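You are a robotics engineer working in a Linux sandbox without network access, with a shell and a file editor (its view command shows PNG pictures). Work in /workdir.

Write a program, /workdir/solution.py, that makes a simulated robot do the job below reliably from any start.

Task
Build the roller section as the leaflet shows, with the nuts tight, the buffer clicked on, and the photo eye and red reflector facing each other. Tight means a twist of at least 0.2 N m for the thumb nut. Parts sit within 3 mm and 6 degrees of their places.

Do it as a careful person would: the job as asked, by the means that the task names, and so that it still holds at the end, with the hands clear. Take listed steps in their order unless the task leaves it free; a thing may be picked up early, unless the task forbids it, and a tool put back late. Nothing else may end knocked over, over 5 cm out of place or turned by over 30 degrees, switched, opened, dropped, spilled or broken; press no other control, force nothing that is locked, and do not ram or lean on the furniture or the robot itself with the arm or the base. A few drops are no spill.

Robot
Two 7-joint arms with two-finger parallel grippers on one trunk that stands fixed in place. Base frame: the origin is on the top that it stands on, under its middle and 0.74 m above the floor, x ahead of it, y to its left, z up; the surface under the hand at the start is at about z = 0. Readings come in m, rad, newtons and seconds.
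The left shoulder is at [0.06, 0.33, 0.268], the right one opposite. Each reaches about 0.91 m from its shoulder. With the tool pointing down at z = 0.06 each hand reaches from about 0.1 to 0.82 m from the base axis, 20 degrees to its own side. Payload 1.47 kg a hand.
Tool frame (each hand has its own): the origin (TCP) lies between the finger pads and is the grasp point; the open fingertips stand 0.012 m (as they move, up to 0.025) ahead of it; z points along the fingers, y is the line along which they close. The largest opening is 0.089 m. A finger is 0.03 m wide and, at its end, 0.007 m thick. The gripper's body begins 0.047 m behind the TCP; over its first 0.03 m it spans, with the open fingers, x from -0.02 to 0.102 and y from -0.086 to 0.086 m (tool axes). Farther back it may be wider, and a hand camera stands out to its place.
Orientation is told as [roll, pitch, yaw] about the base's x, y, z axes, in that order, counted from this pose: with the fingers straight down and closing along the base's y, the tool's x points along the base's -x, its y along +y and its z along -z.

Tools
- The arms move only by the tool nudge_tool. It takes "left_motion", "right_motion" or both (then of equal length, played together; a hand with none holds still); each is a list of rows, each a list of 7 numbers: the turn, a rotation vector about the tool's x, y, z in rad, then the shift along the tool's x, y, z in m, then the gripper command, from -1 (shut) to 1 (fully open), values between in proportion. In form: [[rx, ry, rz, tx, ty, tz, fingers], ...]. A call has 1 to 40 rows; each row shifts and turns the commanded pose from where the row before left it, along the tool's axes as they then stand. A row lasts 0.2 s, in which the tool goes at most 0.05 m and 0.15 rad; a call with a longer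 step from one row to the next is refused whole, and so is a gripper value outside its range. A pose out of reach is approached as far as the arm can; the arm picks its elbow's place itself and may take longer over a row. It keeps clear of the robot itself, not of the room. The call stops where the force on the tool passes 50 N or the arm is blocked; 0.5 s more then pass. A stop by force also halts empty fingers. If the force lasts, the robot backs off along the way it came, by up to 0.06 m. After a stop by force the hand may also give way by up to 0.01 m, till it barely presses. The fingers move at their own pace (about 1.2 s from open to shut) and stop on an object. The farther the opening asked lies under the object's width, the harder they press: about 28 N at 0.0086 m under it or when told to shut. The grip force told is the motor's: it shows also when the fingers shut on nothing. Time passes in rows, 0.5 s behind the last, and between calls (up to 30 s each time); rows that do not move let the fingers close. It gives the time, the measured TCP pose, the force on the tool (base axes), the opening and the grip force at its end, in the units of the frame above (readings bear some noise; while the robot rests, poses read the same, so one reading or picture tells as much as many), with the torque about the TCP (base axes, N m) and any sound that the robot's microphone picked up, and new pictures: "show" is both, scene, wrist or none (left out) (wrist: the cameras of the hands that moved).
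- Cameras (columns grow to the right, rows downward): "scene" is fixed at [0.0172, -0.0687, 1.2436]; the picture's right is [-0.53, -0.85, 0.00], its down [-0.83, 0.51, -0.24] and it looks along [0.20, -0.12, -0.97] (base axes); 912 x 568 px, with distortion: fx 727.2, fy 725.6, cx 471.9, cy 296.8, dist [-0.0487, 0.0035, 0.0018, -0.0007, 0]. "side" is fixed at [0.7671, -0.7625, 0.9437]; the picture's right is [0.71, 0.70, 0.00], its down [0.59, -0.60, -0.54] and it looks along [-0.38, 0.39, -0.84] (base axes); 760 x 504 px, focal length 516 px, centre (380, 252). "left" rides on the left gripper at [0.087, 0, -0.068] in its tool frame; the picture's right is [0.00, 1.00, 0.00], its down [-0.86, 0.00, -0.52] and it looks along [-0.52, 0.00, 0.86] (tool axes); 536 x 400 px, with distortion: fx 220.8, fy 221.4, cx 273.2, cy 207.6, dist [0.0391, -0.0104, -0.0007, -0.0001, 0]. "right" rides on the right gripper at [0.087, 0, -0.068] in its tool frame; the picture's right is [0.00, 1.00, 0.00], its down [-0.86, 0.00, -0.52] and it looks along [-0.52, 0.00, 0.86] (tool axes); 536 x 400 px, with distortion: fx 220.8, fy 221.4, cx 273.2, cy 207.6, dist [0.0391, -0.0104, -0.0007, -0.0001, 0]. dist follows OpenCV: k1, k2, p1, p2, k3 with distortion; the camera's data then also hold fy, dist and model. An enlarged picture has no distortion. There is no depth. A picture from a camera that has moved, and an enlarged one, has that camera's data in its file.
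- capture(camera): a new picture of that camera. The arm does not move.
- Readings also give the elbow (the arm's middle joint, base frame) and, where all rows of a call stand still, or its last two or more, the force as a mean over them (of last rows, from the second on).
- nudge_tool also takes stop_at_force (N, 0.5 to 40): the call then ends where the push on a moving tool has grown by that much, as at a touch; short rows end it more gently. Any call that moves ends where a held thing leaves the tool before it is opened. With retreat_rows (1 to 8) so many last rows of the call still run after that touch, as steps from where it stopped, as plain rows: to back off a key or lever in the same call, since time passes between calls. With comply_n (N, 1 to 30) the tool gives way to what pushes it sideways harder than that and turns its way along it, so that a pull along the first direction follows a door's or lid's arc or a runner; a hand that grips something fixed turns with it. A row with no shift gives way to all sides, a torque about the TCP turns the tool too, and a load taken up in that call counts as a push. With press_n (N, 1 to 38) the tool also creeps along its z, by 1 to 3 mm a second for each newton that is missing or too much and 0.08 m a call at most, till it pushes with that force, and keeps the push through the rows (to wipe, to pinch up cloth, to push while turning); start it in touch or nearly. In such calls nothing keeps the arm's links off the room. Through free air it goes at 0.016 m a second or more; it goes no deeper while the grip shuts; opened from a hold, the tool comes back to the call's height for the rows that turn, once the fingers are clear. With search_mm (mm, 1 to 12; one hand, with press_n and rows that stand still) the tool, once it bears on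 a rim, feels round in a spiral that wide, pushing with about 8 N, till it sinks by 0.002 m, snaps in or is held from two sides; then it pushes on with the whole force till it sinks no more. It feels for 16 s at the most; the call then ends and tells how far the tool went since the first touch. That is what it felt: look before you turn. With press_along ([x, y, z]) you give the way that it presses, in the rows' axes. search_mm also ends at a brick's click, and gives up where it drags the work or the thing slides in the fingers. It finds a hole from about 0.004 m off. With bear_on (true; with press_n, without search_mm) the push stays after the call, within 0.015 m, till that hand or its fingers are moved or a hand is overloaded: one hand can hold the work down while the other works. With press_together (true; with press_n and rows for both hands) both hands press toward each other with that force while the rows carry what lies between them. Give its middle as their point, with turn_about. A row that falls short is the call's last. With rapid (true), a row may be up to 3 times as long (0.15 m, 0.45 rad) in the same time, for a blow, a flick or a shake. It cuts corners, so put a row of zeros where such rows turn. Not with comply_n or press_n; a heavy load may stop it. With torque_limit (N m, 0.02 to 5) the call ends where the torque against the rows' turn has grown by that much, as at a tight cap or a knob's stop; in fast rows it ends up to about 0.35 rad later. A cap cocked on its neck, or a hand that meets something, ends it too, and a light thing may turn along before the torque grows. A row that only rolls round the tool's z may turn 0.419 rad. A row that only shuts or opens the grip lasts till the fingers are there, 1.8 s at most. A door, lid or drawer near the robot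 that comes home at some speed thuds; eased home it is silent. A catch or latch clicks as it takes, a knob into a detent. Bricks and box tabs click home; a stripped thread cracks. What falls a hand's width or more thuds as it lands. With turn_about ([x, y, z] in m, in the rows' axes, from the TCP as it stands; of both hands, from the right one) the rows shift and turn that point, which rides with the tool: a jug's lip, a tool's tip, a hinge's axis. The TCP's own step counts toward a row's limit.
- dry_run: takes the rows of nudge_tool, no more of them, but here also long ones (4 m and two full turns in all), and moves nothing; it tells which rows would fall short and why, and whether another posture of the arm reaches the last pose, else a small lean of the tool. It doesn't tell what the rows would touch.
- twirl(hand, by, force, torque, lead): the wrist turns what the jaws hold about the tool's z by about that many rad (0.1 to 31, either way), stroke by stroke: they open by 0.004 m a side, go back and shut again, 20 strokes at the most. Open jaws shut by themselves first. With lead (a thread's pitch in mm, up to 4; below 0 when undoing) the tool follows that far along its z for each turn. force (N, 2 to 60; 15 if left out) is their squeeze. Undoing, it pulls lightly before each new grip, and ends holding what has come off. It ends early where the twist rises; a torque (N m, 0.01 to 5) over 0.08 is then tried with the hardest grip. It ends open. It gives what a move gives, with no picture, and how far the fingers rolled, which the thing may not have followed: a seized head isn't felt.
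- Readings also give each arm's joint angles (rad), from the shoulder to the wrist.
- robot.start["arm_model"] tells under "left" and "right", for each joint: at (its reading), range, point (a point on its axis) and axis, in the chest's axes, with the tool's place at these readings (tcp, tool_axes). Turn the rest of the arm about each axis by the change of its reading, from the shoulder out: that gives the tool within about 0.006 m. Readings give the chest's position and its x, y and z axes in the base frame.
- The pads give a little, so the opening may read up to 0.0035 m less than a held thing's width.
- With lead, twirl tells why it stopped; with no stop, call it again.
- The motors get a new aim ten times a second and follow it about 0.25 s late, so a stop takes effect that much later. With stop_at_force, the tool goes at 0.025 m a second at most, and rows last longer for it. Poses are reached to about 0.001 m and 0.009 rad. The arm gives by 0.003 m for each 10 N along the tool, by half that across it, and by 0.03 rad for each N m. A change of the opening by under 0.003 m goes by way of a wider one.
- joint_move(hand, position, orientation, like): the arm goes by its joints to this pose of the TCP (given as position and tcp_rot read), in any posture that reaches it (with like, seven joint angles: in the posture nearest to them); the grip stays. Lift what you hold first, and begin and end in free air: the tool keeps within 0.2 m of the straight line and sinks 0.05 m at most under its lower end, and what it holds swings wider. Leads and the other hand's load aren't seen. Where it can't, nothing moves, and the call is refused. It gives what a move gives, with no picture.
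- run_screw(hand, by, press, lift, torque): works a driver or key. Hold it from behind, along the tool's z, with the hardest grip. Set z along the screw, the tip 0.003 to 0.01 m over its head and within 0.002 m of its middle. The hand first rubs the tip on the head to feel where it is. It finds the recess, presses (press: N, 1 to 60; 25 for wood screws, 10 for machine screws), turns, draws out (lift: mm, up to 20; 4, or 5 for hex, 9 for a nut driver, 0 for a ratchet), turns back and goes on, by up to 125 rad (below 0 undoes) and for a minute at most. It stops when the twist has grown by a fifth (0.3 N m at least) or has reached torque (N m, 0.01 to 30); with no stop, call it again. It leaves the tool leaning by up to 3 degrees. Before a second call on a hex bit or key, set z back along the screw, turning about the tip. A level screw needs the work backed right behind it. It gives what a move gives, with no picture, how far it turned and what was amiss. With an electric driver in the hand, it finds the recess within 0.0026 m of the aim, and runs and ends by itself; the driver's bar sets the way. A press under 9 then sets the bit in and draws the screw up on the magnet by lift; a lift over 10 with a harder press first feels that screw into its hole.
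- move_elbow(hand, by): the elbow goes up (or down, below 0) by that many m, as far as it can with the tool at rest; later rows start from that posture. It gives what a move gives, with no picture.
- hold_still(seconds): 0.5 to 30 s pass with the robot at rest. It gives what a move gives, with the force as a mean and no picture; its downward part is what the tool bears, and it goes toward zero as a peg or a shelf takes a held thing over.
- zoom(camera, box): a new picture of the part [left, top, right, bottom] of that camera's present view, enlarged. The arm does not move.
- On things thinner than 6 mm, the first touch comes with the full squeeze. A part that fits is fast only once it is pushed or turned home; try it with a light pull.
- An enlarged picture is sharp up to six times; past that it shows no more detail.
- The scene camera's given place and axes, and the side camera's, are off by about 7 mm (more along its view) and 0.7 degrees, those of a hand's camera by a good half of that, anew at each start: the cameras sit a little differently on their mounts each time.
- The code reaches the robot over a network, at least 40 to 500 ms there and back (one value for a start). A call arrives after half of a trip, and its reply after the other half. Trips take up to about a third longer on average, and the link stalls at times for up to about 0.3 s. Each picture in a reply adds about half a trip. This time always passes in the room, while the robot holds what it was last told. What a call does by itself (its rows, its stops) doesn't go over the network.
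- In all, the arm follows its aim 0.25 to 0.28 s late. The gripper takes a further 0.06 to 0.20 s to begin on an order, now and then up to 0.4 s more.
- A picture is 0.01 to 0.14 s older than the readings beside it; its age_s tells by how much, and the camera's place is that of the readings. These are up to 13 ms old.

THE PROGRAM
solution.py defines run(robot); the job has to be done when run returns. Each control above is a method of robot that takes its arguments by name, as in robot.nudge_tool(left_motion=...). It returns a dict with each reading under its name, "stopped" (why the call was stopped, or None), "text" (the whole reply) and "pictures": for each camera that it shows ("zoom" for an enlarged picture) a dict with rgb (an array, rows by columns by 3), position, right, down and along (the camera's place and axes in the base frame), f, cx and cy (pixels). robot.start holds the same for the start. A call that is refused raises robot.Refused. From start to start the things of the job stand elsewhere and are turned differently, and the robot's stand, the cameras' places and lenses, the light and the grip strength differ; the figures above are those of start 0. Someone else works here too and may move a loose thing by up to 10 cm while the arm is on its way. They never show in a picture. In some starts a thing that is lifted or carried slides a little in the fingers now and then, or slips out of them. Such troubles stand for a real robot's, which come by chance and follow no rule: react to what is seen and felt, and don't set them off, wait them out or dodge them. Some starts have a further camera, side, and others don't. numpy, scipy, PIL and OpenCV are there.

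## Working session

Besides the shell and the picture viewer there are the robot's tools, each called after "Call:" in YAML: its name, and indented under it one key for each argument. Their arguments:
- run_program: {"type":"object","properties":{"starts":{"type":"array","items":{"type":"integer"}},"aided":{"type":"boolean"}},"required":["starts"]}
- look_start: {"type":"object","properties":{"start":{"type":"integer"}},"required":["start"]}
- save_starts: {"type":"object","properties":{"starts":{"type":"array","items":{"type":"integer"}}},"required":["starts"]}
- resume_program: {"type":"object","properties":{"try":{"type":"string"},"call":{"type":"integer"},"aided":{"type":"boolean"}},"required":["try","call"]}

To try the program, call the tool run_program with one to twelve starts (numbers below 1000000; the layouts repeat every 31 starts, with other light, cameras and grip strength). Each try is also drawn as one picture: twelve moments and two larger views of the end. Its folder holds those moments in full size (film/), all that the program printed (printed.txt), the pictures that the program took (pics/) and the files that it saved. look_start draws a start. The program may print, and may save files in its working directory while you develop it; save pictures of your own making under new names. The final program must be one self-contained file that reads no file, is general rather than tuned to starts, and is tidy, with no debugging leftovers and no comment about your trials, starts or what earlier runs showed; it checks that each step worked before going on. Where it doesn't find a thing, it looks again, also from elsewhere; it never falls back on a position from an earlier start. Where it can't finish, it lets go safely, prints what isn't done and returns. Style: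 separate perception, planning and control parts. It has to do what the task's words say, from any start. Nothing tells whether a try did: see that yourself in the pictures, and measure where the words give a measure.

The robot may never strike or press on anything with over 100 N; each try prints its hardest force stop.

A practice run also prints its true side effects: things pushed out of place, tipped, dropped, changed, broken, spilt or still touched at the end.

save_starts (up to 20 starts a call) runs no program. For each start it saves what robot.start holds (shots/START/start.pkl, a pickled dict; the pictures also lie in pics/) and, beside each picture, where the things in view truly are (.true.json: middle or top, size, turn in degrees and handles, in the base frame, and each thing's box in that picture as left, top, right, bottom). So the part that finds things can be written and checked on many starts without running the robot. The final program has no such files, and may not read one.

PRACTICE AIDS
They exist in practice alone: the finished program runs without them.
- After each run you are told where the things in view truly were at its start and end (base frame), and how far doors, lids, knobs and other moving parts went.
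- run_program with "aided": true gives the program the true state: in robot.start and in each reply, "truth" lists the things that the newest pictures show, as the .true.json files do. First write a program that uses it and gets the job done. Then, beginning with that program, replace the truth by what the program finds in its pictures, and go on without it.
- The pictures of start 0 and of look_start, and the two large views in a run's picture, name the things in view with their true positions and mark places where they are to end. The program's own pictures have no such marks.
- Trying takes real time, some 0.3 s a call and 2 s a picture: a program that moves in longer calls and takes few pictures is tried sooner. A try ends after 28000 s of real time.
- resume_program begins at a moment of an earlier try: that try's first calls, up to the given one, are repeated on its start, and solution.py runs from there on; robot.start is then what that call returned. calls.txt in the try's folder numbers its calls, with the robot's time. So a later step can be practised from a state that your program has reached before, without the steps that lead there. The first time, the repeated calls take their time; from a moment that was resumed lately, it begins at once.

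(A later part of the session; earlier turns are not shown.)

```bash
cd /workdir; cat src/50_arm.py
```

```text
# ======================================================================================================================
# Control: one arm
# ======================================================================================================================

SHUT = -1.0
MOST_ROWS = 40


class Trouble(Exception):
    """Something did not go as planned; the step may be tried again."""


class Link:
    """The robot, its latest readings, and the sounds that it has heard."""

    def __init__(self, robot):
        self.robot, self.reading, self.sounds = robot, robot.start, ""

    def call(self, name, **arguments):
        """Calls a control that gives readings, and returns why it stopped, if it did."""
        try:
            self.reading = getattr(self.robot, name)(**arguments)
        except self.robot.Refused as refusal:
            raise Trouble(f"the robot refused a call ({refusal})") from refusal
        self.sounds += str(self.reading.get("heard") or "")
        return self.reading["stopped"]


class Arm:
    """One arm. load is the grasp by which it holds a part, and inside the access by which it has gone in among things."""

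    def __init__(self, link, hand):
        self.link, self.hand, self.camera = link, hand, Camera()
        self.load, self.inside = None, None
        self.lens = link.robot.start["pictures"][hand]
        self.aim, self.grip = self.pose, self._grip_for(self.opening)

    def _read(self, name):
        return self.link.reading[f"{self.hand}_{name}"]

    @property
    def pose(self):
        return pose_of(self._read("position"), Rotation.from_euler("xyz", self._read("tcp_rot")).as_matrix()) @ FINGERS_DOWN

    @property
    def opening(self):
        return self._read("opening")

    @property
    def polar(self):
        """The polar pose, with the roll counted the way the last joint has really turned."""
        polar = to_polar(self.hand, self.pose)
        joint = OUTWARD[self.hand] * self._read("joint angles")[6]
        polar[3] = joint + wrapped(polar[3] - joint)
        return polar

    @property
    def holding(self):
        return self.load is not None and self.opening > min(self.load.width - 6 * MM, 12 * MM)

    @property
    def held(self):
        """The part in the fingers, as a list."""
        return [Thing(self.load.kind, self.pose @ inverse(self.load.hold))] if self.load else []

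    @property
    def wound_up(self):
        """Whether the first and the third joint have drifted against each other, which uses up their range."""
        angles = self._read("joint angles")
        return abs(angles[0] - angles[2]) > 1.3

    @staticmethod
    def _grip_for(opening):
        return float(np.clip(2 * opening / WIDEST - 1, SHUT, 1.0))

    def _rows(self, poses, longest=ROW_SHIFT, widest=ROW_TURN):
        """Rows through the poses. They start from the measured pose, which takes out the error of the last move."""
        here = between(self.aim, self.pose, 0.5)
        here[:3, 3] = self.pose[:3, 3]
        rows = []
        for pose in poses:
            distance, angle = gap(here, pose)
            count, start = max(1, int(np.ceil(max(distance / longest, angle / widest) - 0.05))), here
            for k in range(count):
                there = between(start, pose, (k + 1) / count)
                change = inverse(here) @ there
                rows.append([*map(float, rotation_vector(change)), *map(float, change[:3, 3]), self.grip])
                here = there
        return rows

    def _still(self, count):
        return [[0.0] * 6 + [self.grip]] * count

    def _play(self, rows, **options):
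        for first in range(0, len(rows), MOST_ROWS):
            stopped = self.link.call("nudge_tool", **{f"{self.hand}_motion": rows[first:first + MOST_ROWS]}, **options)
            if stopped:
                self.aim = self.pose
                return stopped
        return None

    def reaches(self, poses):
        """Asks the robot whether the tool can go through these poses from where it is."""
        rows = self._rows(poses, np.inf, np.inf)
        try:
            return f"{self.hand} hand would fall short" not in self.link.robot.dry_run(**{f"{self.hand}_motion": rows})
        except self.link.robot.Refused:
            return False

    def move(self, *poses):
        """Goes through the poses in free air."""
        for way in (poses, poses[-1:]):
            stopped = self._play(self._rows(way) + self._still(2))
            distance, angle = gap(self.pose, poses[-1])
            arrived = not stopped and distance < 0.008 and angle < 0.06
            self.aim = poses[-1] if arrived else self.pose
            if arrived:
                return
            if stopped or distance > 0.05:
                break
        if self.load and not self.holding:
            raise Trouble(f"the {self.load.kind.name} has slipped out of the fingers")
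        raise Trouble(f"the {self.hand} arm did not get where it should ({stopped or 'it fell short'})")

    def settle(self, goal, tolerance=0.7 * MM):
        """Corrects the pose until this one is met."""
        for _ in range(4):
            distance, angle = gap(self.pose, goal)
            if np.linalg.norm((self.pose - goal)[:2, 3]) < tolerance and distance < 3 * MM and angle < 0.007:
                break
            self.move(goal)

    def approach(self, goal, force):
        """Goes slowly to this pose, or till it meets this force. Tells how far before the pose it ended."""
        direction = unit((goal - self.pose)[:3, 3])
        if not self._play(self._rows([goal], 0.01) + self._still(1), stop_at_force=force):
            self.aim = goal
        return (goal - self.pose)[:3, 3] @ direction

    def lower(self, height, force):
        """Goes straight down to this height, or till it meets this force."""
        self.approach(pose_of((*self.pose[:2, 3], height), between(self.aim, self.pose, 0.5)[:3, :3]), force)

    def unwind(self):
        """Takes the posture that leaves the joints the most range. The hand has to be high over the table."""
        half = -OUTWARD[self.hand] * float(self.polar[1]) / 2
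        with contextlib.suppress(Trouble):
            self.link.call("joint_move", hand=self.hand, position=list(self._read("position")),
                           orientation=list(self._read("tcp_rot")), like=[half, 0.1, half, 1.55, 0.0, 1.5, 0.0])
        self.aim = self.pose

    def press(self, force, rows=2, **options):
        """Pushes straight down with this force. A sideways strain that is left would jerk the next move, so it is eased."""
        stopped = self._play(self._still(rows), press_n=force, press_along=(-self.pose[2, :3]).tolist(), **options)
        if np.linalg.norm(self._read("ft_force")[:2]) > 3 or abs(self._read("torque")[2]) > 0.25:
            self._play(self._still(5), comply_n=1.5)
            print("  relaxed", np.round(self._read("ft_force"), 1), np.round(self._read("torque"), 2))
        self.aim = self.pose
        return stopped

    def set_opening(self, opening, wait=True):
        """Without wait, the fingers go there during the next move."""
        self.grip = self._grip_for(opening)
        if wait:
            self._play(self._still(2))

    def feel_in(self, width):
        """Presses lightly and feels round for a hole. Tells whether the held part sank into one or is held by one."""
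        return "held from two sides" in (self.press(8, search_mm=width / MM) or "")

    def twirl(self, torque, lead):
        """Turns what is between the fingers on. Tells how far, and why it stopped, if it did."""
        stopped = self.link.call("twirl", hand=self.hand, by=31, force=15, torque=torque, lead=lead / MM)
        self.aim, self.grip = self.pose, self._grip_for(self.opening)
        return self.link.reading.get("fingers rolled", 0.0), stopped or ""

    def look(self, thing=None, share=0.56):
        """An enlarged view of this thing, or else of the table under the hand, that takes this share of the picture."""
        size = np.array(self.lens["rgb"].shape[1::-1])
        middle, half = np.array([size[0] / 2, 0.0]), share * size / 2
        if thing:
            local = moved(inverse(self.pose @ self.camera.mount) @ thing.pose, thing.kind.shape.corners)
            pixels = local[:, :2] / np.maximum(local[:, 2:], 0.01) * self.lens["f"] + (self.lens["cx"], self.lens["cy"])
            low, high = np.clip([pixels.min(axis=0) - 25, pixels.max(axis=0) + 25], 0, size)
            half = size / 2 * np.clip(((high - low) / size).max(), 0.3, 0.85)
            middle = np.array([(low[0] + high[0]) / 2, max((low[1] + high[1]) / 2, high[1] - half[1])])
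        middle = np.clip(middle, half, size - half)
        reply = self.link.robot.zoom(camera=self.hand, box=[round(float(edge)) for edge in (*(middle - half), *(middle + half))])
        return View(reply["pictures"]["zoom"], self.camera, self.pose, self.opening)
```

```bash
cd /workdir; cat src/60_build.py
```

```text
# ======================================================================================================================
# Control: getting about and looking
# ======================================================================================================================

SURVEYS = (((0.5, 55), (0.5, 5), (0.5, -45), (0.27, -65), (0.27, 0), (0.27, 70)),
           ((0.56, 75), (0.56, 30), (0.56, -20), (0.4, -70), (0.36, -30), (0.36, 35), (0.3, 100)))
PARKED = 0.5, 85


class Impossible(Exception):
    """The job can't be finished."""


class Observer:
    """Moves the working arm about and keeps the scene up to date.

    missing lists the kind and the last position of each part that has left its known place."""

    def __init__(self, robot):
        self.link = Link(robot)
        self.arms = {hand: Arm(self.link, hand) for hand in HANDS}
        self.arm, self.scene, self.missing = None, None, []

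    def use(self, hand):
        """Makes this the working hand, with the other one out of its way."""
        if self.arm is not self.arms[hand]:
            self.arm = self.arms[other(hand)]
            self.swing(*PARKED)
            self.arm = self.arms[hand]
        if self.arm.wound_up and not self.arm.load:
            self.swing(PARKED[0], np.clip(OUTWARD[hand] * np.degrees(self.arm.polar[1]), -20, PARKED[1]))
            self.arm.unwind()

    def swing(self, reach, bearing):
        """Goes high over the table to this reach and this bearing (degrees outward) from the shoulder."""
        self.travel(from_polar(self.arm.hand, [reach, OUTWARD[self.arm.hand] * np.radians(bearing), SURVEY_HEIGHT, 0, 0, 0]))

    def way(self, hand, start, end, opening, grasp=None, absent=None):
        things = self.scene.without(absent) if self.scene else []
        return route(Room(things + self.arms[other(hand)].held), hand, start, to_polar(hand, end), opening, grasp)

    def travel(self, end, opening=None):
        arm = self.arm
        poses = self.way(arm.hand, arm.polar, end, max(arm.opening, opening or 0.0), arm.load)
        if poses is None:
            raise Trouble(f"there is no clear way for the {arm.hand} arm")
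        if opening:
            arm.set_opening(opening, wait=False)
        arm.move(*poses)

    def view_of(self, position, height=SURVEY_HEIGHT, roll=0.0):
        """A view from as nearly above this position as the working arm gets with room to spare."""
        arm, room = self.arm, Room(self.scene.things)
        polar = to_polar(arm.hand, shift(*position[:2], height) @ FINGERS_DOWN)
        polar[[0, 1, 3]] = np.clip(polar[0], 0.27, 0.58 if height > 0.3 else 0.62), np.clip(polar[1], -1.9, 1.9), roll
        for share in np.linspace(0.0, 1.0, 13):
            tool = from_polar(arm.hand, polar + share * ((0.42, 0.0, SURVEY_HEIGHT + 0.04, roll, 0.0, 0.0) - polar))
            if min(room.round_hand(tool, arm.opening)) > 0.018:
                break
        self.travel(tool)
        return arm.look()

    def views_of(self, position, height, rolls):
        """Views of a position from as many of these sides as can be had, with the hand that gets above it best."""
        awkward = {hand: abs(np.linalg.norm(position[:2] - SHOULDERS[hand][:2]) - 0.42) for hand in HANDS}
        self.use(self.arm.hand if awkward[self.arm.hand] < 0.2 else min(HANDS, key=awkward.get))
        views = []
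        for roll in sorted(rolls, reverse=bool(self.arm.polar[3] > 0)):
            with contextlib.suppress(Trouble):
                views.append(self.view_of(position, height, roll))
        return views or [self.arm.look()]

    def survey(self, stations):
        """Views of the whole table from both hands."""
        views = []
        for hand in HANDS if self.arm is not self.arms["right"] else HANDS[::-1]:
            self.use(hand)
            for reach, bearing in stations:
                self.swing(reach, bearing)
                views.append(self.arm.look())
        return views

    def plate_views(self, plate):
        """Views of the plate from opposite sides with each hand."""
        views = []
        for hand in (self.arm.hand, other(self.arm.hand)):
            self.use(hand)
            for roll in (1.5, 0.0, -1.5):
                views.append(self.view_of(plate.pose[:3, 3], 0.29 if roll else 0.2, roll))
        return views

    def get_bearings(self):
        """Finds the plate, calibrates the hands' cameras on it, and takes stock."""
        views = self.survey(SURVEYS[0])
        for arm in self.arms.values():
            balance(arm.camera, [view for view in views if view.camera is arm.camera])
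        plate = find_plate(views)
        if plate is None:
            views += self.survey(SURVEYS[1])
            plate = find_plate(views)
        if plate is None:
            raise Impossible("the bed plate was not found")
        calibrate([plate], views, loose=True)
        self.scene = Scene(plate, views)
        views += self.plate_views(plate)
        calibrate([plate], views, loose=True)
        self.scene.take_stock(views)
        calibrate([plate] + [thing for thing in self.scene.loose if thing.score > 0.6 and thing.kind in (*LONG_PARTS, STOP)], views)
        if any(self.scene.lacking(kind) for kind in PARTS):
            self.scene.add_parts(self.survey(SURVEYS[1]), PARTS)

    def forget(self, thing):
        if thing in self.scene.loose:
            self.scene.loose.remove(thing)
            self.missing.append((thing.kind, thing.pose[:3, 3]))

    def refresh(self, views):
        """Checks the loose things in these views. Tells whether none has gone."""
        gone = self.scene.refresh(views)
        for thing in gone:
            print(f"a {thing.kind.name} is no longer where it was")
            self.forget(thing)
        return not gone

    def watch_plate(self):
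        """Brings the plate's pose up to date from the hover, or from higher up if that fails."""
        arm, scene = self.arm, self.scene
        before, hover = scene.plate.pose, arm.aim
        if not scene.refresh_plate([arm.look(share=0.7)], arm.held):
            for roll in (0.0, 1.5, -1.5):
                if scene.refresh_plate([self.view_of(before[:3, 3], roll=roll)], arm.held, far=True):
                    break
            else:
                raise Trouble("the bed plate was not recognised")
            self.travel(hover)
        if gap(before, scene.plate.pose)[0] > 0.015 or gap(before, scene.plate.pose)[1] > 0.08:
            raise Trouble("the bed plate has moved")

    def pin_down(self, kind, views, area):
        """Looks in these views for a part that lies any way, and makes sure of it from close by. Tells whether it did."""
        scene = self.scene
        if any(view.frames(view.project(scene.plate.pose[:3, 3])) for view in views):
            scene.refresh_plate(views)
        self.refresh(views)
        for guess in find_anyhow(kind, views, scene.things, area):
            close = self.views_of(guess.pose[:3, 3], 0.27 if kind in LONG_PARTS else 0.17, (-1.4, 0.0, 1.4))
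            found = find_anyhow(kind, close, scene.things, area.around(guess.pose[:3, 3], kind.shape.radius + 0.05), [guess])
            print("  found", kind.name, [(round(t.score, 2), t.askew, np.round(t.pose[:3, 3] / MM).tolist(), np.round(t.pose[2, :3], 2).tolist()) for t in [guess] + found[:1]])
            if found and found[0].score > 0.45:
                scene.loose.append(found[0])
                return True
        return False

    def seek(self, kind, position):
        """Looks for a lacking part round the position where it was last, if there is one, and then everywhere else."""
        table = self.scene.table
        if position is not None:
            views = self.views_of(position, SURVEY_HEIGHT, (-1.6, 0.0, 1.6))
            if self.pin_down(kind, views, table.around(position, 0.22 + kind.shape.radius)):
                return
        for stations in (SURVEYS[0], None, SURVEYS[1]):
            if self.pin_down(kind, self.survey(stations) if stations else self.plate_views(self.scene.plate), table):
                return

    def find_missing(self):
        while self.missing:
            kind, position = self.missing[0]
            if self.scene.lacking(kind) > 0:
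                self.seek(kind, position)
            self.missing.pop(0)


# ======================================================================================================================
# Control: the job
# ======================================================================================================================

ATTEMPTS = 22
NUT_TORQUE = 0.35
AIMS = ((0, 0, 0), (0, 0, 0), (2, 0, 0), (-2, 0, 0), (0, 2, 0), (0, -2, 0), (0, 0, 0.012), (0, 0, -0.012))


@dataclass
class Tally:
    """The accesses that went wrong in a step, the parts that a close view did not confirm, how often no way was left,
    how often the buffer went home without a click, and how far the nut has been run down."""
    setbacks: list = field(default_factory=list)
    doubts: list = field(default_factory=list)
    dead_ends: int = 0
    silences: int = 0
    turned: float = 0.0


class Builder(Observer):
    """Builds the parts in, one at a time.

    transfer is the latest one, and tally what has been learnt in the present step."""

    def __init__(self, robot):
        super().__init__(robot)
        self.transfer, self.tally, self.done, self.turn_overs = None, Tally(), [], 0

    def enter(self, access, tool, distance):
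        """Goes from the hover to this distance before a pose."""
        self.arm.inside = access
        self.arm.move(access.before(tool, distance))

    def withdraw(self):
        """Goes back to the hover, the way it came. A held part is first lifted straight up."""
        arm = self.arm
        access, here = arm.inside, pose_of(arm.pose[:3, 3], arm.aim[:3, :3])
        rise = min(NEAR, max(0.0, access.hover[2, 3] - here[2, 3]))
        freed = shift(z=min(rise, 0.01 * bool(arm.load))) @ here
        arm.move(freed, access.before(freed, rise), pose_of(access.hover[:3, 3], here[:3, :3]))
        arm.inside = None

    def let_go(self):
        self.arm.set_opening(self.arm.inside.opening)
        self.arm.load = None
        self.withdraw()

    def check_load(self):
        """Makes sure that the part is still held, and notes if it has slid or turned between the pads."""
        arm, grasp = self.arm, self.arm.load
        if not arm.holding:
            raise Trouble(f"the {grasp.kind.name} has slipped out of the fingers")
        across, forward, pitch = slip_in_hand(grasp.kind, arm.held[0].pose, arm.look(arm.held[0]))
        part = inverse(grasp.hold)
        grasp.hold = inverse(pose_of(part[:3, 3] + (across, 0.0, forward), (turn(y=pitch) @ part)[:3, :3]))
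        grasp.sag += max(forward, 0.0)

    def is_fresh(self, *accesses):
        return not any(access.resembles(setback) for access in accesses for setback in self.tally.setbacks)

    def choose(self, step):
        """The best transfer that has not gone wrong before and that the robot confirms to be in reach."""
        transfers = Planner(self.scene, step, self.arm.hand).transfers()
        for transfer in itertools.islice((each for each in transfers if self.is_fresh(each.pick, each.put)), 120):
            pick, put, grasp = transfer.pick, transfer.put, transfer.grasp
            carrying = self.way(pick.hand, to_polar(pick.hand, pick.hover), put.hover, grasp.width, grasp, transfer.thing)
            if carrying:
                self.use(pick.hand)
                going = self.way(pick.hand, self.arm.polar, pick.hover, pick.opening)
                if going and self.arm.reaches([*thinned(going), *pick.way_in(), pick.hover, *thinned(carrying), *put.way_in()]):
                    return transfer
        return None

    def close_in(self, transfer):
        """Brings the open hand near the part, looking on the way. Tells False if things have been moved. A part that
        is not confirmed from close by is looked for anew, and trusted if it is found as it was."""
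        arm, thing, pick, planned = self.arm, transfer.thing, transfer.pick, transfer.thing.pose
        self.travel(pick.hover, pick.opening)
        high = arm.look()
        if not self.refresh([high]):
            return False
        if thing.kind is NUT and abs(planned[2, 2]) > 0.999:
            thing.pose = pose_of(thing.pose[:3, 3], planned[:3, :3])
        distance, angle = gap(planned, thing.pose)
        if distance > 4 * MM or angle > 0.1:
            return False
        self.enter(pick, thing.pose @ transfer.grasp.hold, NEAR)
        if self.scene.confirm(thing, high, arm.look(thing)) or any(map(thing.resembles, self.tally.doubts)):
            return True
        self.tally.doubts.append(thing)
        self.forget(thing)
        raise Trouble(f"the {thing.kind.name} does not look as expected from close by")

    def grip(self, grasp, access, tool, tolerance=2.5 * MM):
        """Goes the last of the way to a tool pose and closes the fingers on the part there."""
        arm, name = self.arm, grasp.kind.name
        short = arm.approach(access.before(tool, NEARER), 6)
        if short < 5 * MM:
            arm.settle(access.before(tool, NEARER), np.clip((access.opening - grasp.width) / 6, 0.6 * MM, 1.2 * MM))
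            short = arm.approach(tool, 6)
            if grasp.kind in ROLLERS and 3 * MM < short < 0.022:
                short = arm.approach(tool, 16)
        if short > 4 * MM:
            raise Trouble(f"the fingers met something above the {name}")
        arm.set_opening(0.0)
        if not -2.5 * MM - tolerance < arm.opening - grasp.width < tolerance:
            arm.set_opening(max(access.opening, arm.opening + 6 * MM))
            raise Trouble(f"the fingers did not close on the {name}")
        error = inverse(tool) @ arm.pose
        grasp.hold = grasp.hold @ shift(error[0, 3], 0.0, error[2, 3]) @ turn(y=rotation_vector(error)[1])

    def pick(self, transfer):
        thing = transfer.thing
        try:
            self.grip(transfer.grasp, transfer.pick, thing.pose @ transfer.grasp.hold, (5 if thing.askew else 2.5) * MM)
        except Trouble:
            self.forget(thing)
            raise
        self.scene.loose.remove(thing)
        self.arm.load = transfer.grasp
        self.withdraw()

    def hand_over(self, transfer):
        """Holds the part out for the other hand, which takes it by two other faces."""
        giver, (grasp, take) = self.arm, transfer.taking
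        self.travel(transfer.put.tool)
        self.check_load()
        tool = giver.held[0].pose @ grasp.hold
        self.arm = taker = self.arms[take.hand]
        self.travel(take.hover, take.opening)
        if not giver.holding:
            raise Trouble(f"the {grasp.kind.name} has slipped out of the fingers")
        self.enter(take, tool, NEAR)
        self.grip(grasp, take, tool)
        taker.load, taker.inside = grasp, None
        self.arm, giver.inside = giver, transfer.put
        self.let_go()
        self.use(taker.hand)

    def set_down(self, put, target, sure=False):
        """Lays the held part on the table, which levels a long one that has turned between the pads. Unless it is sure
        to lie as planned, it is then looked at anew."""
        arm, kind = self.arm, self.arm.load.kind
        self.travel(put.hover)
        arm.inside, lowest = put, put.before(put.tool, -6 * MM)
        short = arm.approach(put.before(put.tool, NEAR), 10)
        short = arm.approach(lowest, 4) if short < 5 * MM else short + NEAR
        if short > 0.011 and arm.holding and kind in (*LONG_PARTS, *ROLLERS):
            short, sure = arm.approach(lowest, 10), False
        if short > 0.03 and arm.holding:
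            raise Trouble(f"the {kind.name} met something on its way down")
        thing = Thing(kind, plainest(kind, target))
        self.scene.loose.append(thing)
        if not sure or short > 0.011:
            self.forget(thing)
        self.let_go()

    def build_in(self, step, transfer):
        """Brings the held part into its place and lets go of it. Where it doesn't go in, the aim is varied a little."""
        arm, put = self.arm, transfer.put
        place = inverse(self.scene.plate.pose) @ transfer.target
        self.travel(put.hover)
        for trial, (along, across, yaw) in enumerate(AIMS):
            self.check_load()
            if gap(arm.load.hold, arm.load.planned)[1] > (0.12 if trial and step.kind in LONG_PARTS else 0.3):
                raise Trouble(f"the {step.kind.name} has turned in the fingers")
            self.watch_plate()
            target = self.scene.plate.pose @ place
            goal = target @ flat_pose(along * MM, across * MM, yaw) @ arm.load.hold
            self.enter(put, goal, step.entry + 6 * MM)
            arm.settle(put.before(goal, step.entry + 6 * MM))
            if self.seat(step, target, patient=trial >= 2) or not arm.holding:
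                if step.kind in (SLEEVE, EYE, REFLECTOR) and gap(arm.pose, goal)[1] > 0.03:
                    arm.approach(pose_of(arm.pose[:3, 3], goal[:3, :3]), 10)
                self.scene.built.append(step)
                self.let_go()
                return
            self.withdraw()
            if self.stop_seems_inverted:
                break
        raise Trouble(f"the {step.kind.name} does not go into its place")

    @property
    def stop_seems_inverted(self):
        """The end stop looks the same either way up, but the buffer clicks only onto its top."""
        return self.tally.silences >= 3 and self.turn_overs < 4

    def seat(self, step, target, patient):
        """Lowers the held part, feeling for the way in where it catches. Tells whether it got to its place; a nut only
        goes as far as the start of the thread. A long part that stands on a stud's tip is felt in only if patient."""
        arm, kind, grasp = self.arm, step.kind, self.arm.load
        height = (target @ grasp.hold)[2, 3] + THREAD_LENGTH * (kind is NUT)
        self.link.sounds, slack = "", 1.7 * MM - grasp.sag * (kind is NUT)
        for _ in range(3):
            arm.lower(height - 3 * MM - grasp.sag, 8)
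            if kind is BUFFER and "snap" not in self.link.sounds and arm.holding:
                arm.press(28, rows=8)
            elif step.entry > 0.02 and slack < arm.pose[2, 3] - height < 0.01 and arm.holding:
                print("  firmer", kind.name, round((arm.pose[2, 3] - height) / MM, 1))
                arm.lower(height - 3 * MM - grasp.sag, 15)
            above = arm.pose[2, 3] - height
            if kind in LONG_PARTS and above > step.entry - 5 * MM and not patient:
                return False
            if above > slack and arm.holding and "snap" not in self.link.sounds:
                slack = (4.2 if arm.feel_in((3 if kind is NUT else 4) * MM) else 1.7) * MM
            ends = kind.shape.corners[[kind.shape.corners[:, 0].argmin(), kind.shape.corners[:, 0].argmax()]] * (kind is not NUT)
            aside = np.linalg.norm((moved(arm.held[0].pose, ends) - moved(target, ends))[:, :2], axis=1).max()
            print("  seat", kind.name, round(above / MM, 1), round((arm.pose[2, 3] - height) / MM, 1), "aside", round(aside / MM, 1), np.round((inverse(arm.pose) @ (arm.held[0].pose - target))[:2, 3] / MM, 1), self.link.sounds)
            if kind is BUFFER and "snap" in self.link.sounds:
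                return True
            if not arm.holding or aside > 6.5 * MM:
                return False
            if kind is BUFFER and above < slack:
                self.tally.silences += 1
                return False
            if kind is not BUFFER and arm.pose[2, 3] - height < slack:
                return True
        return False

    def verify(self, step):
        """Looks whether a part that felt seated is at its place. If it isn't seen there, it is looked for elsewhere."""
        scene = self.scene
        place = scene.plate.pose @ step.place
        if scene.shows_built(step, [self.arm.look(Thing(step.kind, place))]):
            return
        views = self.views_of(place[:3, 3], 0.24, (-1.2, 1.2))
        scene.built.remove(step)
        scene.refresh_plate(views, [Thing(step.kind, place)])
        if not scene.shows_built(step, views):
            known = len(scene.loose_of(step.kind))
            self.missing.append((step.kind, place[:3, 3]))
            self.find_missing()
            parts = scene.loose_of(step.kind)
            there = [thing for thing in parts if scene.is_at(step, thing.pose)]
            if len(parts) > known and not there:
                raise Trouble(f"the {step.kind.name} is not in its place")
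            scene.loose = [thing for thing in scene.loose if thing not in there]
        scene.built.append(step)

    def tighten(self, step):
        """Runs a nut down its stud till it is tight."""
        grasp, ways = Planner(self.scene, step, self.arm.hand).twirlings()
        for way in sorted(ways, key=lambda way: not self.is_fresh(way)):
            self.use(way.hand)
            going = self.way(way.hand, self.arm.polar, way.hover, way.opening)
            if going and self.arm.reaches([*thinned(going), *way.way_in()]):
                break
        else:
            raise Impossible("no way was found to turn the thumb nut")
        self.tally.setbacks.append(way)
        before = self.scene.plate.pose
        self.travel(way.hover, way.opening)
        self.watch_plate()
        goal = self.scene.plate.pose @ inverse(before) @ way.tool
        self.enter(way, goal, NEARER + 0.01)
        self.grip(grasp, way, goal)
        doubted, whole = self.tally.turned > 0, 2 * np.pi * THREAD_LENGTH / THREAD_PITCH
        for _ in range(6):
            angle, stopped = self.arm.twirl(NUT_TORQUE, THREAD_PITCH)
            self.tally.turned += max(angle, 0.1)
            print("  twirl", angle, stopped, round((self.arm.pose[2, 3] - goal[2, 3]) / MM, 1))
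            if "rose to the torque" in stopped and (doubted or self.tally.turned > 0.6 * whole):
                self.withdraw()
                return
            if stopped or self.arm.pose[2, 3] < goal[2, 3] - THREAD_LENGTH - 3 * MM:
                break
        raise Trouble("the thumb nut did not get tight")

    def note_losses(self):
        """Notes if a part has left the fingers. It will lie a little way back from where the hand came to a stop."""
        for arm in self.arms.values():
            if arm.load and not arm.holding:
                back = (self.transfer.thing.pose - arm.pose)[:3, 3] * (1, 1, 0)
                self.missing.append((arm.load.kind, arm.pose[:3, 3] + unit(back) * min(0.1, np.linalg.norm(back))))
                arm.load = None
                arm.set_opening(0.008)

    def recover(self, step):
        """Gets the hands up and empty, and one of them out of the way."""
        arm, idle = self.arm, self.arms[other(self.arm.hand)]
        self.note_losses()
        if arm.inside:
            hover = arm.inside.hover
            if not arm.load:
                arm.set_opening(max(arm.inside.opening, arm.opening))
            with contextlib.suppress(Trouble):
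                self.withdraw()
            self.note_losses()
            arm.inside = None
            arm.move(hover)
        if idle.load:
            self.use(idle.hand)
        elif OUTWARD[idle.hand] * idle.polar[1] < np.radians(PARKED[1] - 20):
            self.arm = idle
            self.use(arm.hand)
        if self.arm.load:
            self.set_down(*self.choose_spot(step))

    def choose_spot(self, step):
        """The way to a spot for the held part, if possible one from which a hand can go on with it."""
        arm, planner = self.arm, Planner(self.scene, step, self.arm.hand)
        grasp = replace(arm.load, hold=arm.load.planned)
        for going_on in (True, False):
            for put, target in itertools.islice(planner.set_downs(arm.hand, grasp, going_on=going_on), 12):
                carrying = self.way(arm.hand, arm.polar, put.hover, arm.opening, arm.load)
                if carrying and self.is_fresh(put) and arm.reaches([*thinned(carrying), *put.way_in()]):
                    self.tally.setbacks.append(put)
                    return put, target
        raise Impossible(f"there is no room to lay the {arm.load.kind.name} down")

    def advance(self, step):
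        """Takes the step's part one transfer further. After that, the oldest setback gets another chance."""
        self.find_missing()
        if not self.scene.loose_of(step.kind):
            self.seek(step.kind, None)
        parts = self.scene.loose_of(step.kind)
        if not parts:
            raise Impossible(f"no {step.kind.name} was found")
        transfer = self.choose(step)
        if transfer is None:
            self.start_afresh(parts)
        self.transfer = transfer
        self.tally.setbacks.append(transfer.pick)
        if not self.close_in(transfer):
            self.tally.setbacks.pop()
            return
        self.pick(transfer)
        self.tally.setbacks[-1] = transfer.put
        if transfer.final:
            self.build_in(step, transfer)
        elif transfer.taking:
            self.hand_over(transfer)
        else:
            self.set_down(transfer.put, transfer.target, sure=not transfer.thing.askew and transfer.put.tool[2, 2] < -0.99)
        self.tally.setbacks = self.tally.setbacks[1:-1]

    def start_afresh(self, parts):
        """With no way left, those that went wrong get another chance, and else the parts are looked at anew."""
        if not self.tally.setbacks:
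            self.tally.dead_ends += 1
            if self.tally.dead_ends > 2:
                raise Impossible(f"no hand can get at the {parts[0].kind.name}")
            for thing in parts:
                self.forget(thing)
        self.tally.setbacks = []
        raise Trouble(f"no way was found to bring the {parts[0].kind.name} to its place")

    def take_back(self):
        """Counts the end stop as a loose part again, and one that is upside down."""
        step = self.done.pop()
        print(f"{step.name}: the buffer does not click onto it, so it is turned over")
        self.scene.built.remove(step)
        self.scene.loose.append(Thing(step.kind, self.scene.plate.pose @ step.place, inverted=True))
        self.turn_overs += 1

    def carry_out(self, step):
        """Works at a step till it is done, or till the one before it has to be done again."""
        self.tally = Tally()
        for _ in range(ATTEMPTS):
            try:
                self.recover(step)
                if self.stop_seems_inverted:
                    self.take_back()
                    return
                if step not in self.scene.built:
                    self.advance(step)
                if step in self.scene.built:
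                    self.verify(step)
                    if step.kind is NUT:
                        self.tighten(step)
                    self.done.append(step)
                    print(f"{step.name}: done")
                    return
            except Trouble as trouble:
                print(f"{step.name}: {trouble}")
                if any(arm.load and not arm.holding for arm in self.arms.values()):
                    self.tally.setbacks = self.tally.setbacks[:-1]
        raise Impossible(f"{step.name} could not be built in")

    def build(self):
        self.get_bearings()
        while len(self.done) < len(STEPS):
            self.carry_out(STEPS[len(self.done)])

    def finish(self):
        """Lays down whatever is still held, on what is under it if there is no better way, and takes the hand clear."""
        if self.scene and len(self.done) < len(STEPS):
            with contextlib.suppress(Impossible, Trouble):
                self.recover(STEPS[len(self.done)])
        try:
            arm = self.arm
            if arm.holding:
                arm.inside = arm.inside or Access(arm.hand, arm.pose, arm.pose, UP, arm.opening + 10 * MM, 0.0)
                arm.lower(0.0, 4)
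                self.let_go()
            self.swing(*PARKED)
        except Trouble as trouble:
            print("The hand could not be put away:", trouble)


def thinned(poses):
    return poses[::-max(3, len(poses) // 12 + 1)][::-1]


def run(robot):
    builder = Builder(robot)
    try:
        builder.build()
    except (Impossible, Trouble) as reason:
        print(f"Giving up: {reason}. Not done:", ", ".join(step.name for step in STEPS[len(builder.done):]))
    builder.finish()
```

```bash
cd /workdir; cat src/dev_tail.py; cat mk; cat /tmp/t3.py; cat dev_tt.py; cat tr
```

```text
# ---- development recorder
import os, pickle, resource, time, traceback
DEV = dict(MODE)


class Recorder:
    def __init__(self, robot):
        self._robot, self.start, self.Refused = robot, robot.start, robot.Refused
        self.log = [("start", {}, self._slim(robot.start))]
        self.t = 0.0

    @staticmethod
    def _slim(reply):
        return {k: ({c: {a: b for a, b in p.items() if a != "rgb"} for c, p in v.items()} if k == "pictures" else v) for k, v in reply.items()}

    def __getattr__(self, name):
        def call(**kw):
            if len(self.log) == DEV.get("cap", 1100):
                self.log.append(("cap", {}, {}))
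                raise Impossible("call cap")
            reply = getattr(self._robot, name)(**kw)
            self.log.append((name, kw, self._slim(reply)))
            self.t = reply.get("t", self.t)
            if len(self.log) % 25 == 0:
                self.save()
            return reply
        return call

    def save(self):
        pickle.dump(self.log, open("log.pkl", "wb"))


_run, _print = run, print


def run(robot):
    global print, STEPS
    cv2.setNumThreads(1)
    rec = Recorder(robot)
    notes = open("notes.txt", "w", buffering=1)

    def print(*a):
        text = " ".join(map(str, a))
        notes.write(f"[{len(rec.log) - 1} t={rec.t:.0f} cpu={time.process_time():.0f}] {text}\n")
        if not text.startswith(" ") and not text.endswith(": done"):
            _print(f"[{len(rec.log) - 1}]", text[:200])
    rng = np.random.default_rng(int(abs(sum(robot.start["left_joint angles"]) + sum(robot.start["right_joint angles"])) * 1e4) + DEV.get("seed", 0))
    print(" env", {k: v for k, v in os.environ.items() if "THREAD" in k})
    if "groups" in DEV:
        DEV["steps"] = DEV["groups"][rng.integers(len(DEV["groups"]))]
        print("steps", DEV["steps"])
    if "steps" in DEV:
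        STEPS = [STEPS[i] for i in DEV["steps"]]
    if DEV.get("quick"):
        Builder.tighten = lambda self, step: None
    pick, tried = Builder.pick, []

    def pick_and_drop(self, transfer):
        pick(self, transfer)
        arm, kind, step = self.arm, transfer.thing.kind, STEPS[len(self.done)]
        print(" picked", kind.name, arm.hand, "final" if transfer.final else "handover" if transfer.taking else "detour", "cost", round(transfer.cost, 1),
              "lean", round(np.degrees(np.arccos(min(1, -transfer.pick.tool[2, 2])))), "at", np.round(transfer.thing.pose[:3, 3], 3), "width", round(arm.opening / MM, 1))
        if tried.count(step) >= DEV.get("repeat", {}).get(kind.name, 1) or not transfer.final or not (DEV.get("tumble") or DEV.get("drop")):
            return
        tried.append(step)
        luck = rng.random()
        if kind.name not in DEV.get("kinds", [kind.name]):
            return
        if luck < DEV.get("tumble", 0) and kind not in (*LONG_PARTS, *ROLLERS):
            put, target = self.choose_spot(step)
            for _ in range(60):
                angle = np.radians(rng.uniform(70, 120)) * rng.choice([-1, 1])
                lean = turn(y=angle)
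                tool = put.hover @ lean
                tool[2, 3] = rng.uniform(0.09, 0.17)
                poses = strain(arm.hand, tool) < 3 and min(Room(self.scene.things).round_hand(tool, 0.06)) > 0.012 and self.way(arm.hand, arm.polar, tool, 0.06, arm.load)
                if poses and arm.reaches(thinned(poses)):
                    break
            else:
                return
            arm.move(*poses)
        elif luck < DEV.get("tumble", 0) + DEV.get("drop", 0):
            poses = self.way(arm.hand, arm.polar, transfer.put.hover, arm.opening, arm.load)
            arm.move(*poses[:1 + int(len(poses) * rng.random() ** 0.6)])
        else:
            return
        print("TEST DROP", kind.name, np.round(arm.pose[:3, 3], 3), np.round(arm.held[0].pose[2, :3], 2))
        arm.set_opening(arm.opening + 0.025)
        arm._play(arm._still(3))
        arm.set_opening(0.0)
        raise Trouble("test drop")
    Builder.pick = pick_and_drop
    advance, flipped = Builder.advance, []

    def flip_first(self, step):
        if step.kind is NUT and not flipped and DEV.get("flipnut"):
            flipped.append(1)
            options, room = [], Room(self.scene.things)
            for thing, hand, spin in itertools.product(self.scene.loose_of(NUT), HANDS, spins(2)):
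                lean = turn(x=-OUTWARD[hand] * np.pi / 2)
                for grasp in plain_grasps(thing, 5 * MM):
                    way = picking(room, hand, grasp, thing.pose)
                    put = in_the_air(hand, shift(0.4, 0, 0.24) @ lean @ spin @ FINGERS_DOWN, 0.046)
                    target = put.tool @ inverse(grasp.hold)
                    taking = min(((g, in_the_air(other(hand), target @ g.hold, 0.04)) for g in giving_grasps(Thing(NUT, lean @ pose_of(rotation=target[:3, :3])))), key=lambda e: e[1].cost)
                    if way:
                        options.append(Transfer(thing, grasp, way, put, target, False, taking))
            self.transfer = transfer = min(options, key=lambda t: t.cost)
            self.use(transfer.pick.hand)
            self.close_in(transfer)
            self.pick(transfer)
            self.hand_over(transfer)
            self.set_down(*self.choose_spot(step))
            print("TEST FLIP done")
        if step.kind is STOP and 2 not in flipped and DEV.get("flipstop"):
            flipped.append(2)
            self.scene.loose_of(STOP)[0].inverted = True
        advance(self, step)
    Builder.advance = flip_first
    init = Builder.__init__

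    def keep(self, r):
        init(self, r); rec.builder = self
    Builder.__init__ = keep
    bearings = Builder.get_bearings

    def noted(self):
        bearings(self)
        pickle.dump(([(t.kind.name, t.pose, t.score) for t in self.scene.things], self.scene.table.low, self.scene.table.high,
                     {h: (a.camera.mount, a.camera.skew, a.camera.table_colour) for h, a in self.arms.items()}), open("scene.pkl", "wb"))
        print("stock lacking:", [k.name for k in (*PARTS, RACK) if self.scene.lacking(k) > 0], "weak:", [(t.kind.name, round(t.score, 2)) for t in self.scene.things if t.score < 0.5])
    Builder.get_bearings = noted
    try:
        _run(rec)
    except Exception:
        _print(traceback.format_exc()[-900:])
    print("end; done", len(rec.builder.done), "t", round(rec.t), "cpu", round(time.process_time()), "MB", resource.getrusage(0).ru_maxrss // 1024)
    rec.save()
#!/bin/sh
# ./mk            final build;  ./mk "dict(...)"  development build
cd /workdir; cat src/[0-9]*.py > solution.py
if [ -n "$1" ]; then sed "s/dict(MODE)/$1/" src/dev_tail.py >> solution.py; fi
python3 -c "import ast;ast.parse(open('solution.py').read())" && wc -l solution.py
from dev_load import *
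rows=[]
for run in sorted(glob.glob('runs/019_*')):
    log=pickle.load(open(run+'/log.pkl','rb')); last=log[0][2]; hist=[]
    for i,(n,kw,r) in enumerate(log):
        if n=='nudge_tool':
            h='left' if 'left_motion' in kw else 'right'; M=np.array(kw[h+'_motion'])
            p0=tool_of(last,h); p=p0
            for row in M: p=p@pose_of(row[3:6],turn(*row[:3])[:3,:3])
            p1=tool_of(r,h)
            tag='search' if 'search_mm' in kw else 'press' if 'press_n' in kw else 'touch' if 'stop_at_force' in kw and r['stopped'] else 'slow' if 'stop_at_force' in kw else 'still' if not M[:,:6].any() else 'move'
            if tag=='move' and not r['stopped'] and (p-p0)[2,3]>0.05 and np.linalg.norm((p-p0)[:2,3])<0.02:
                rows.append(('>'.join(hist[-2:]),run[-2:],i,np.round((p1-p)[:3,3]*1000,1),round(gap(p,p1)[1],3),np.round(log[i-2][2].get(h+'_ft_force',[0]),1)))
            hist.append(tag)
        if 'left_position' in r: last=r
import collections
G=collections.defaultdict(list)
for r in rows: G[r[0]].append(r)
for k,v in G.items():
    e=np.array([r[3] for r in v]); print(k,len(v),'mean',e.mean(0),'sd',e.std(0),'max lateral',np.linalg.norm(e[:,:2],axis=1).max().round(1))
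for r in G['search>still']: print(r)
import pickle,glob,sys
log=pickle.load(open(glob.glob('/workdir/runs/'+sys.argv[1])[0]+'/log.pkl','rb'))
last=None
for i in range(int(sys.argv[2]),int(sys.argv[3])+1):
    e=log[i]; ts=[(t['centre'],t['yaw'],t['tilt'],t['foot_top_z']) for t in e[2].get('truth') or [] if sys.argv[4] in t['name']]
    if ts and ts!=last: print(i,e[0][:5],[t for t in ts if not last or t not in last]); last=ts
#!/bin/sh
cd /workdir; python3 dev_trace.py "$@"
```

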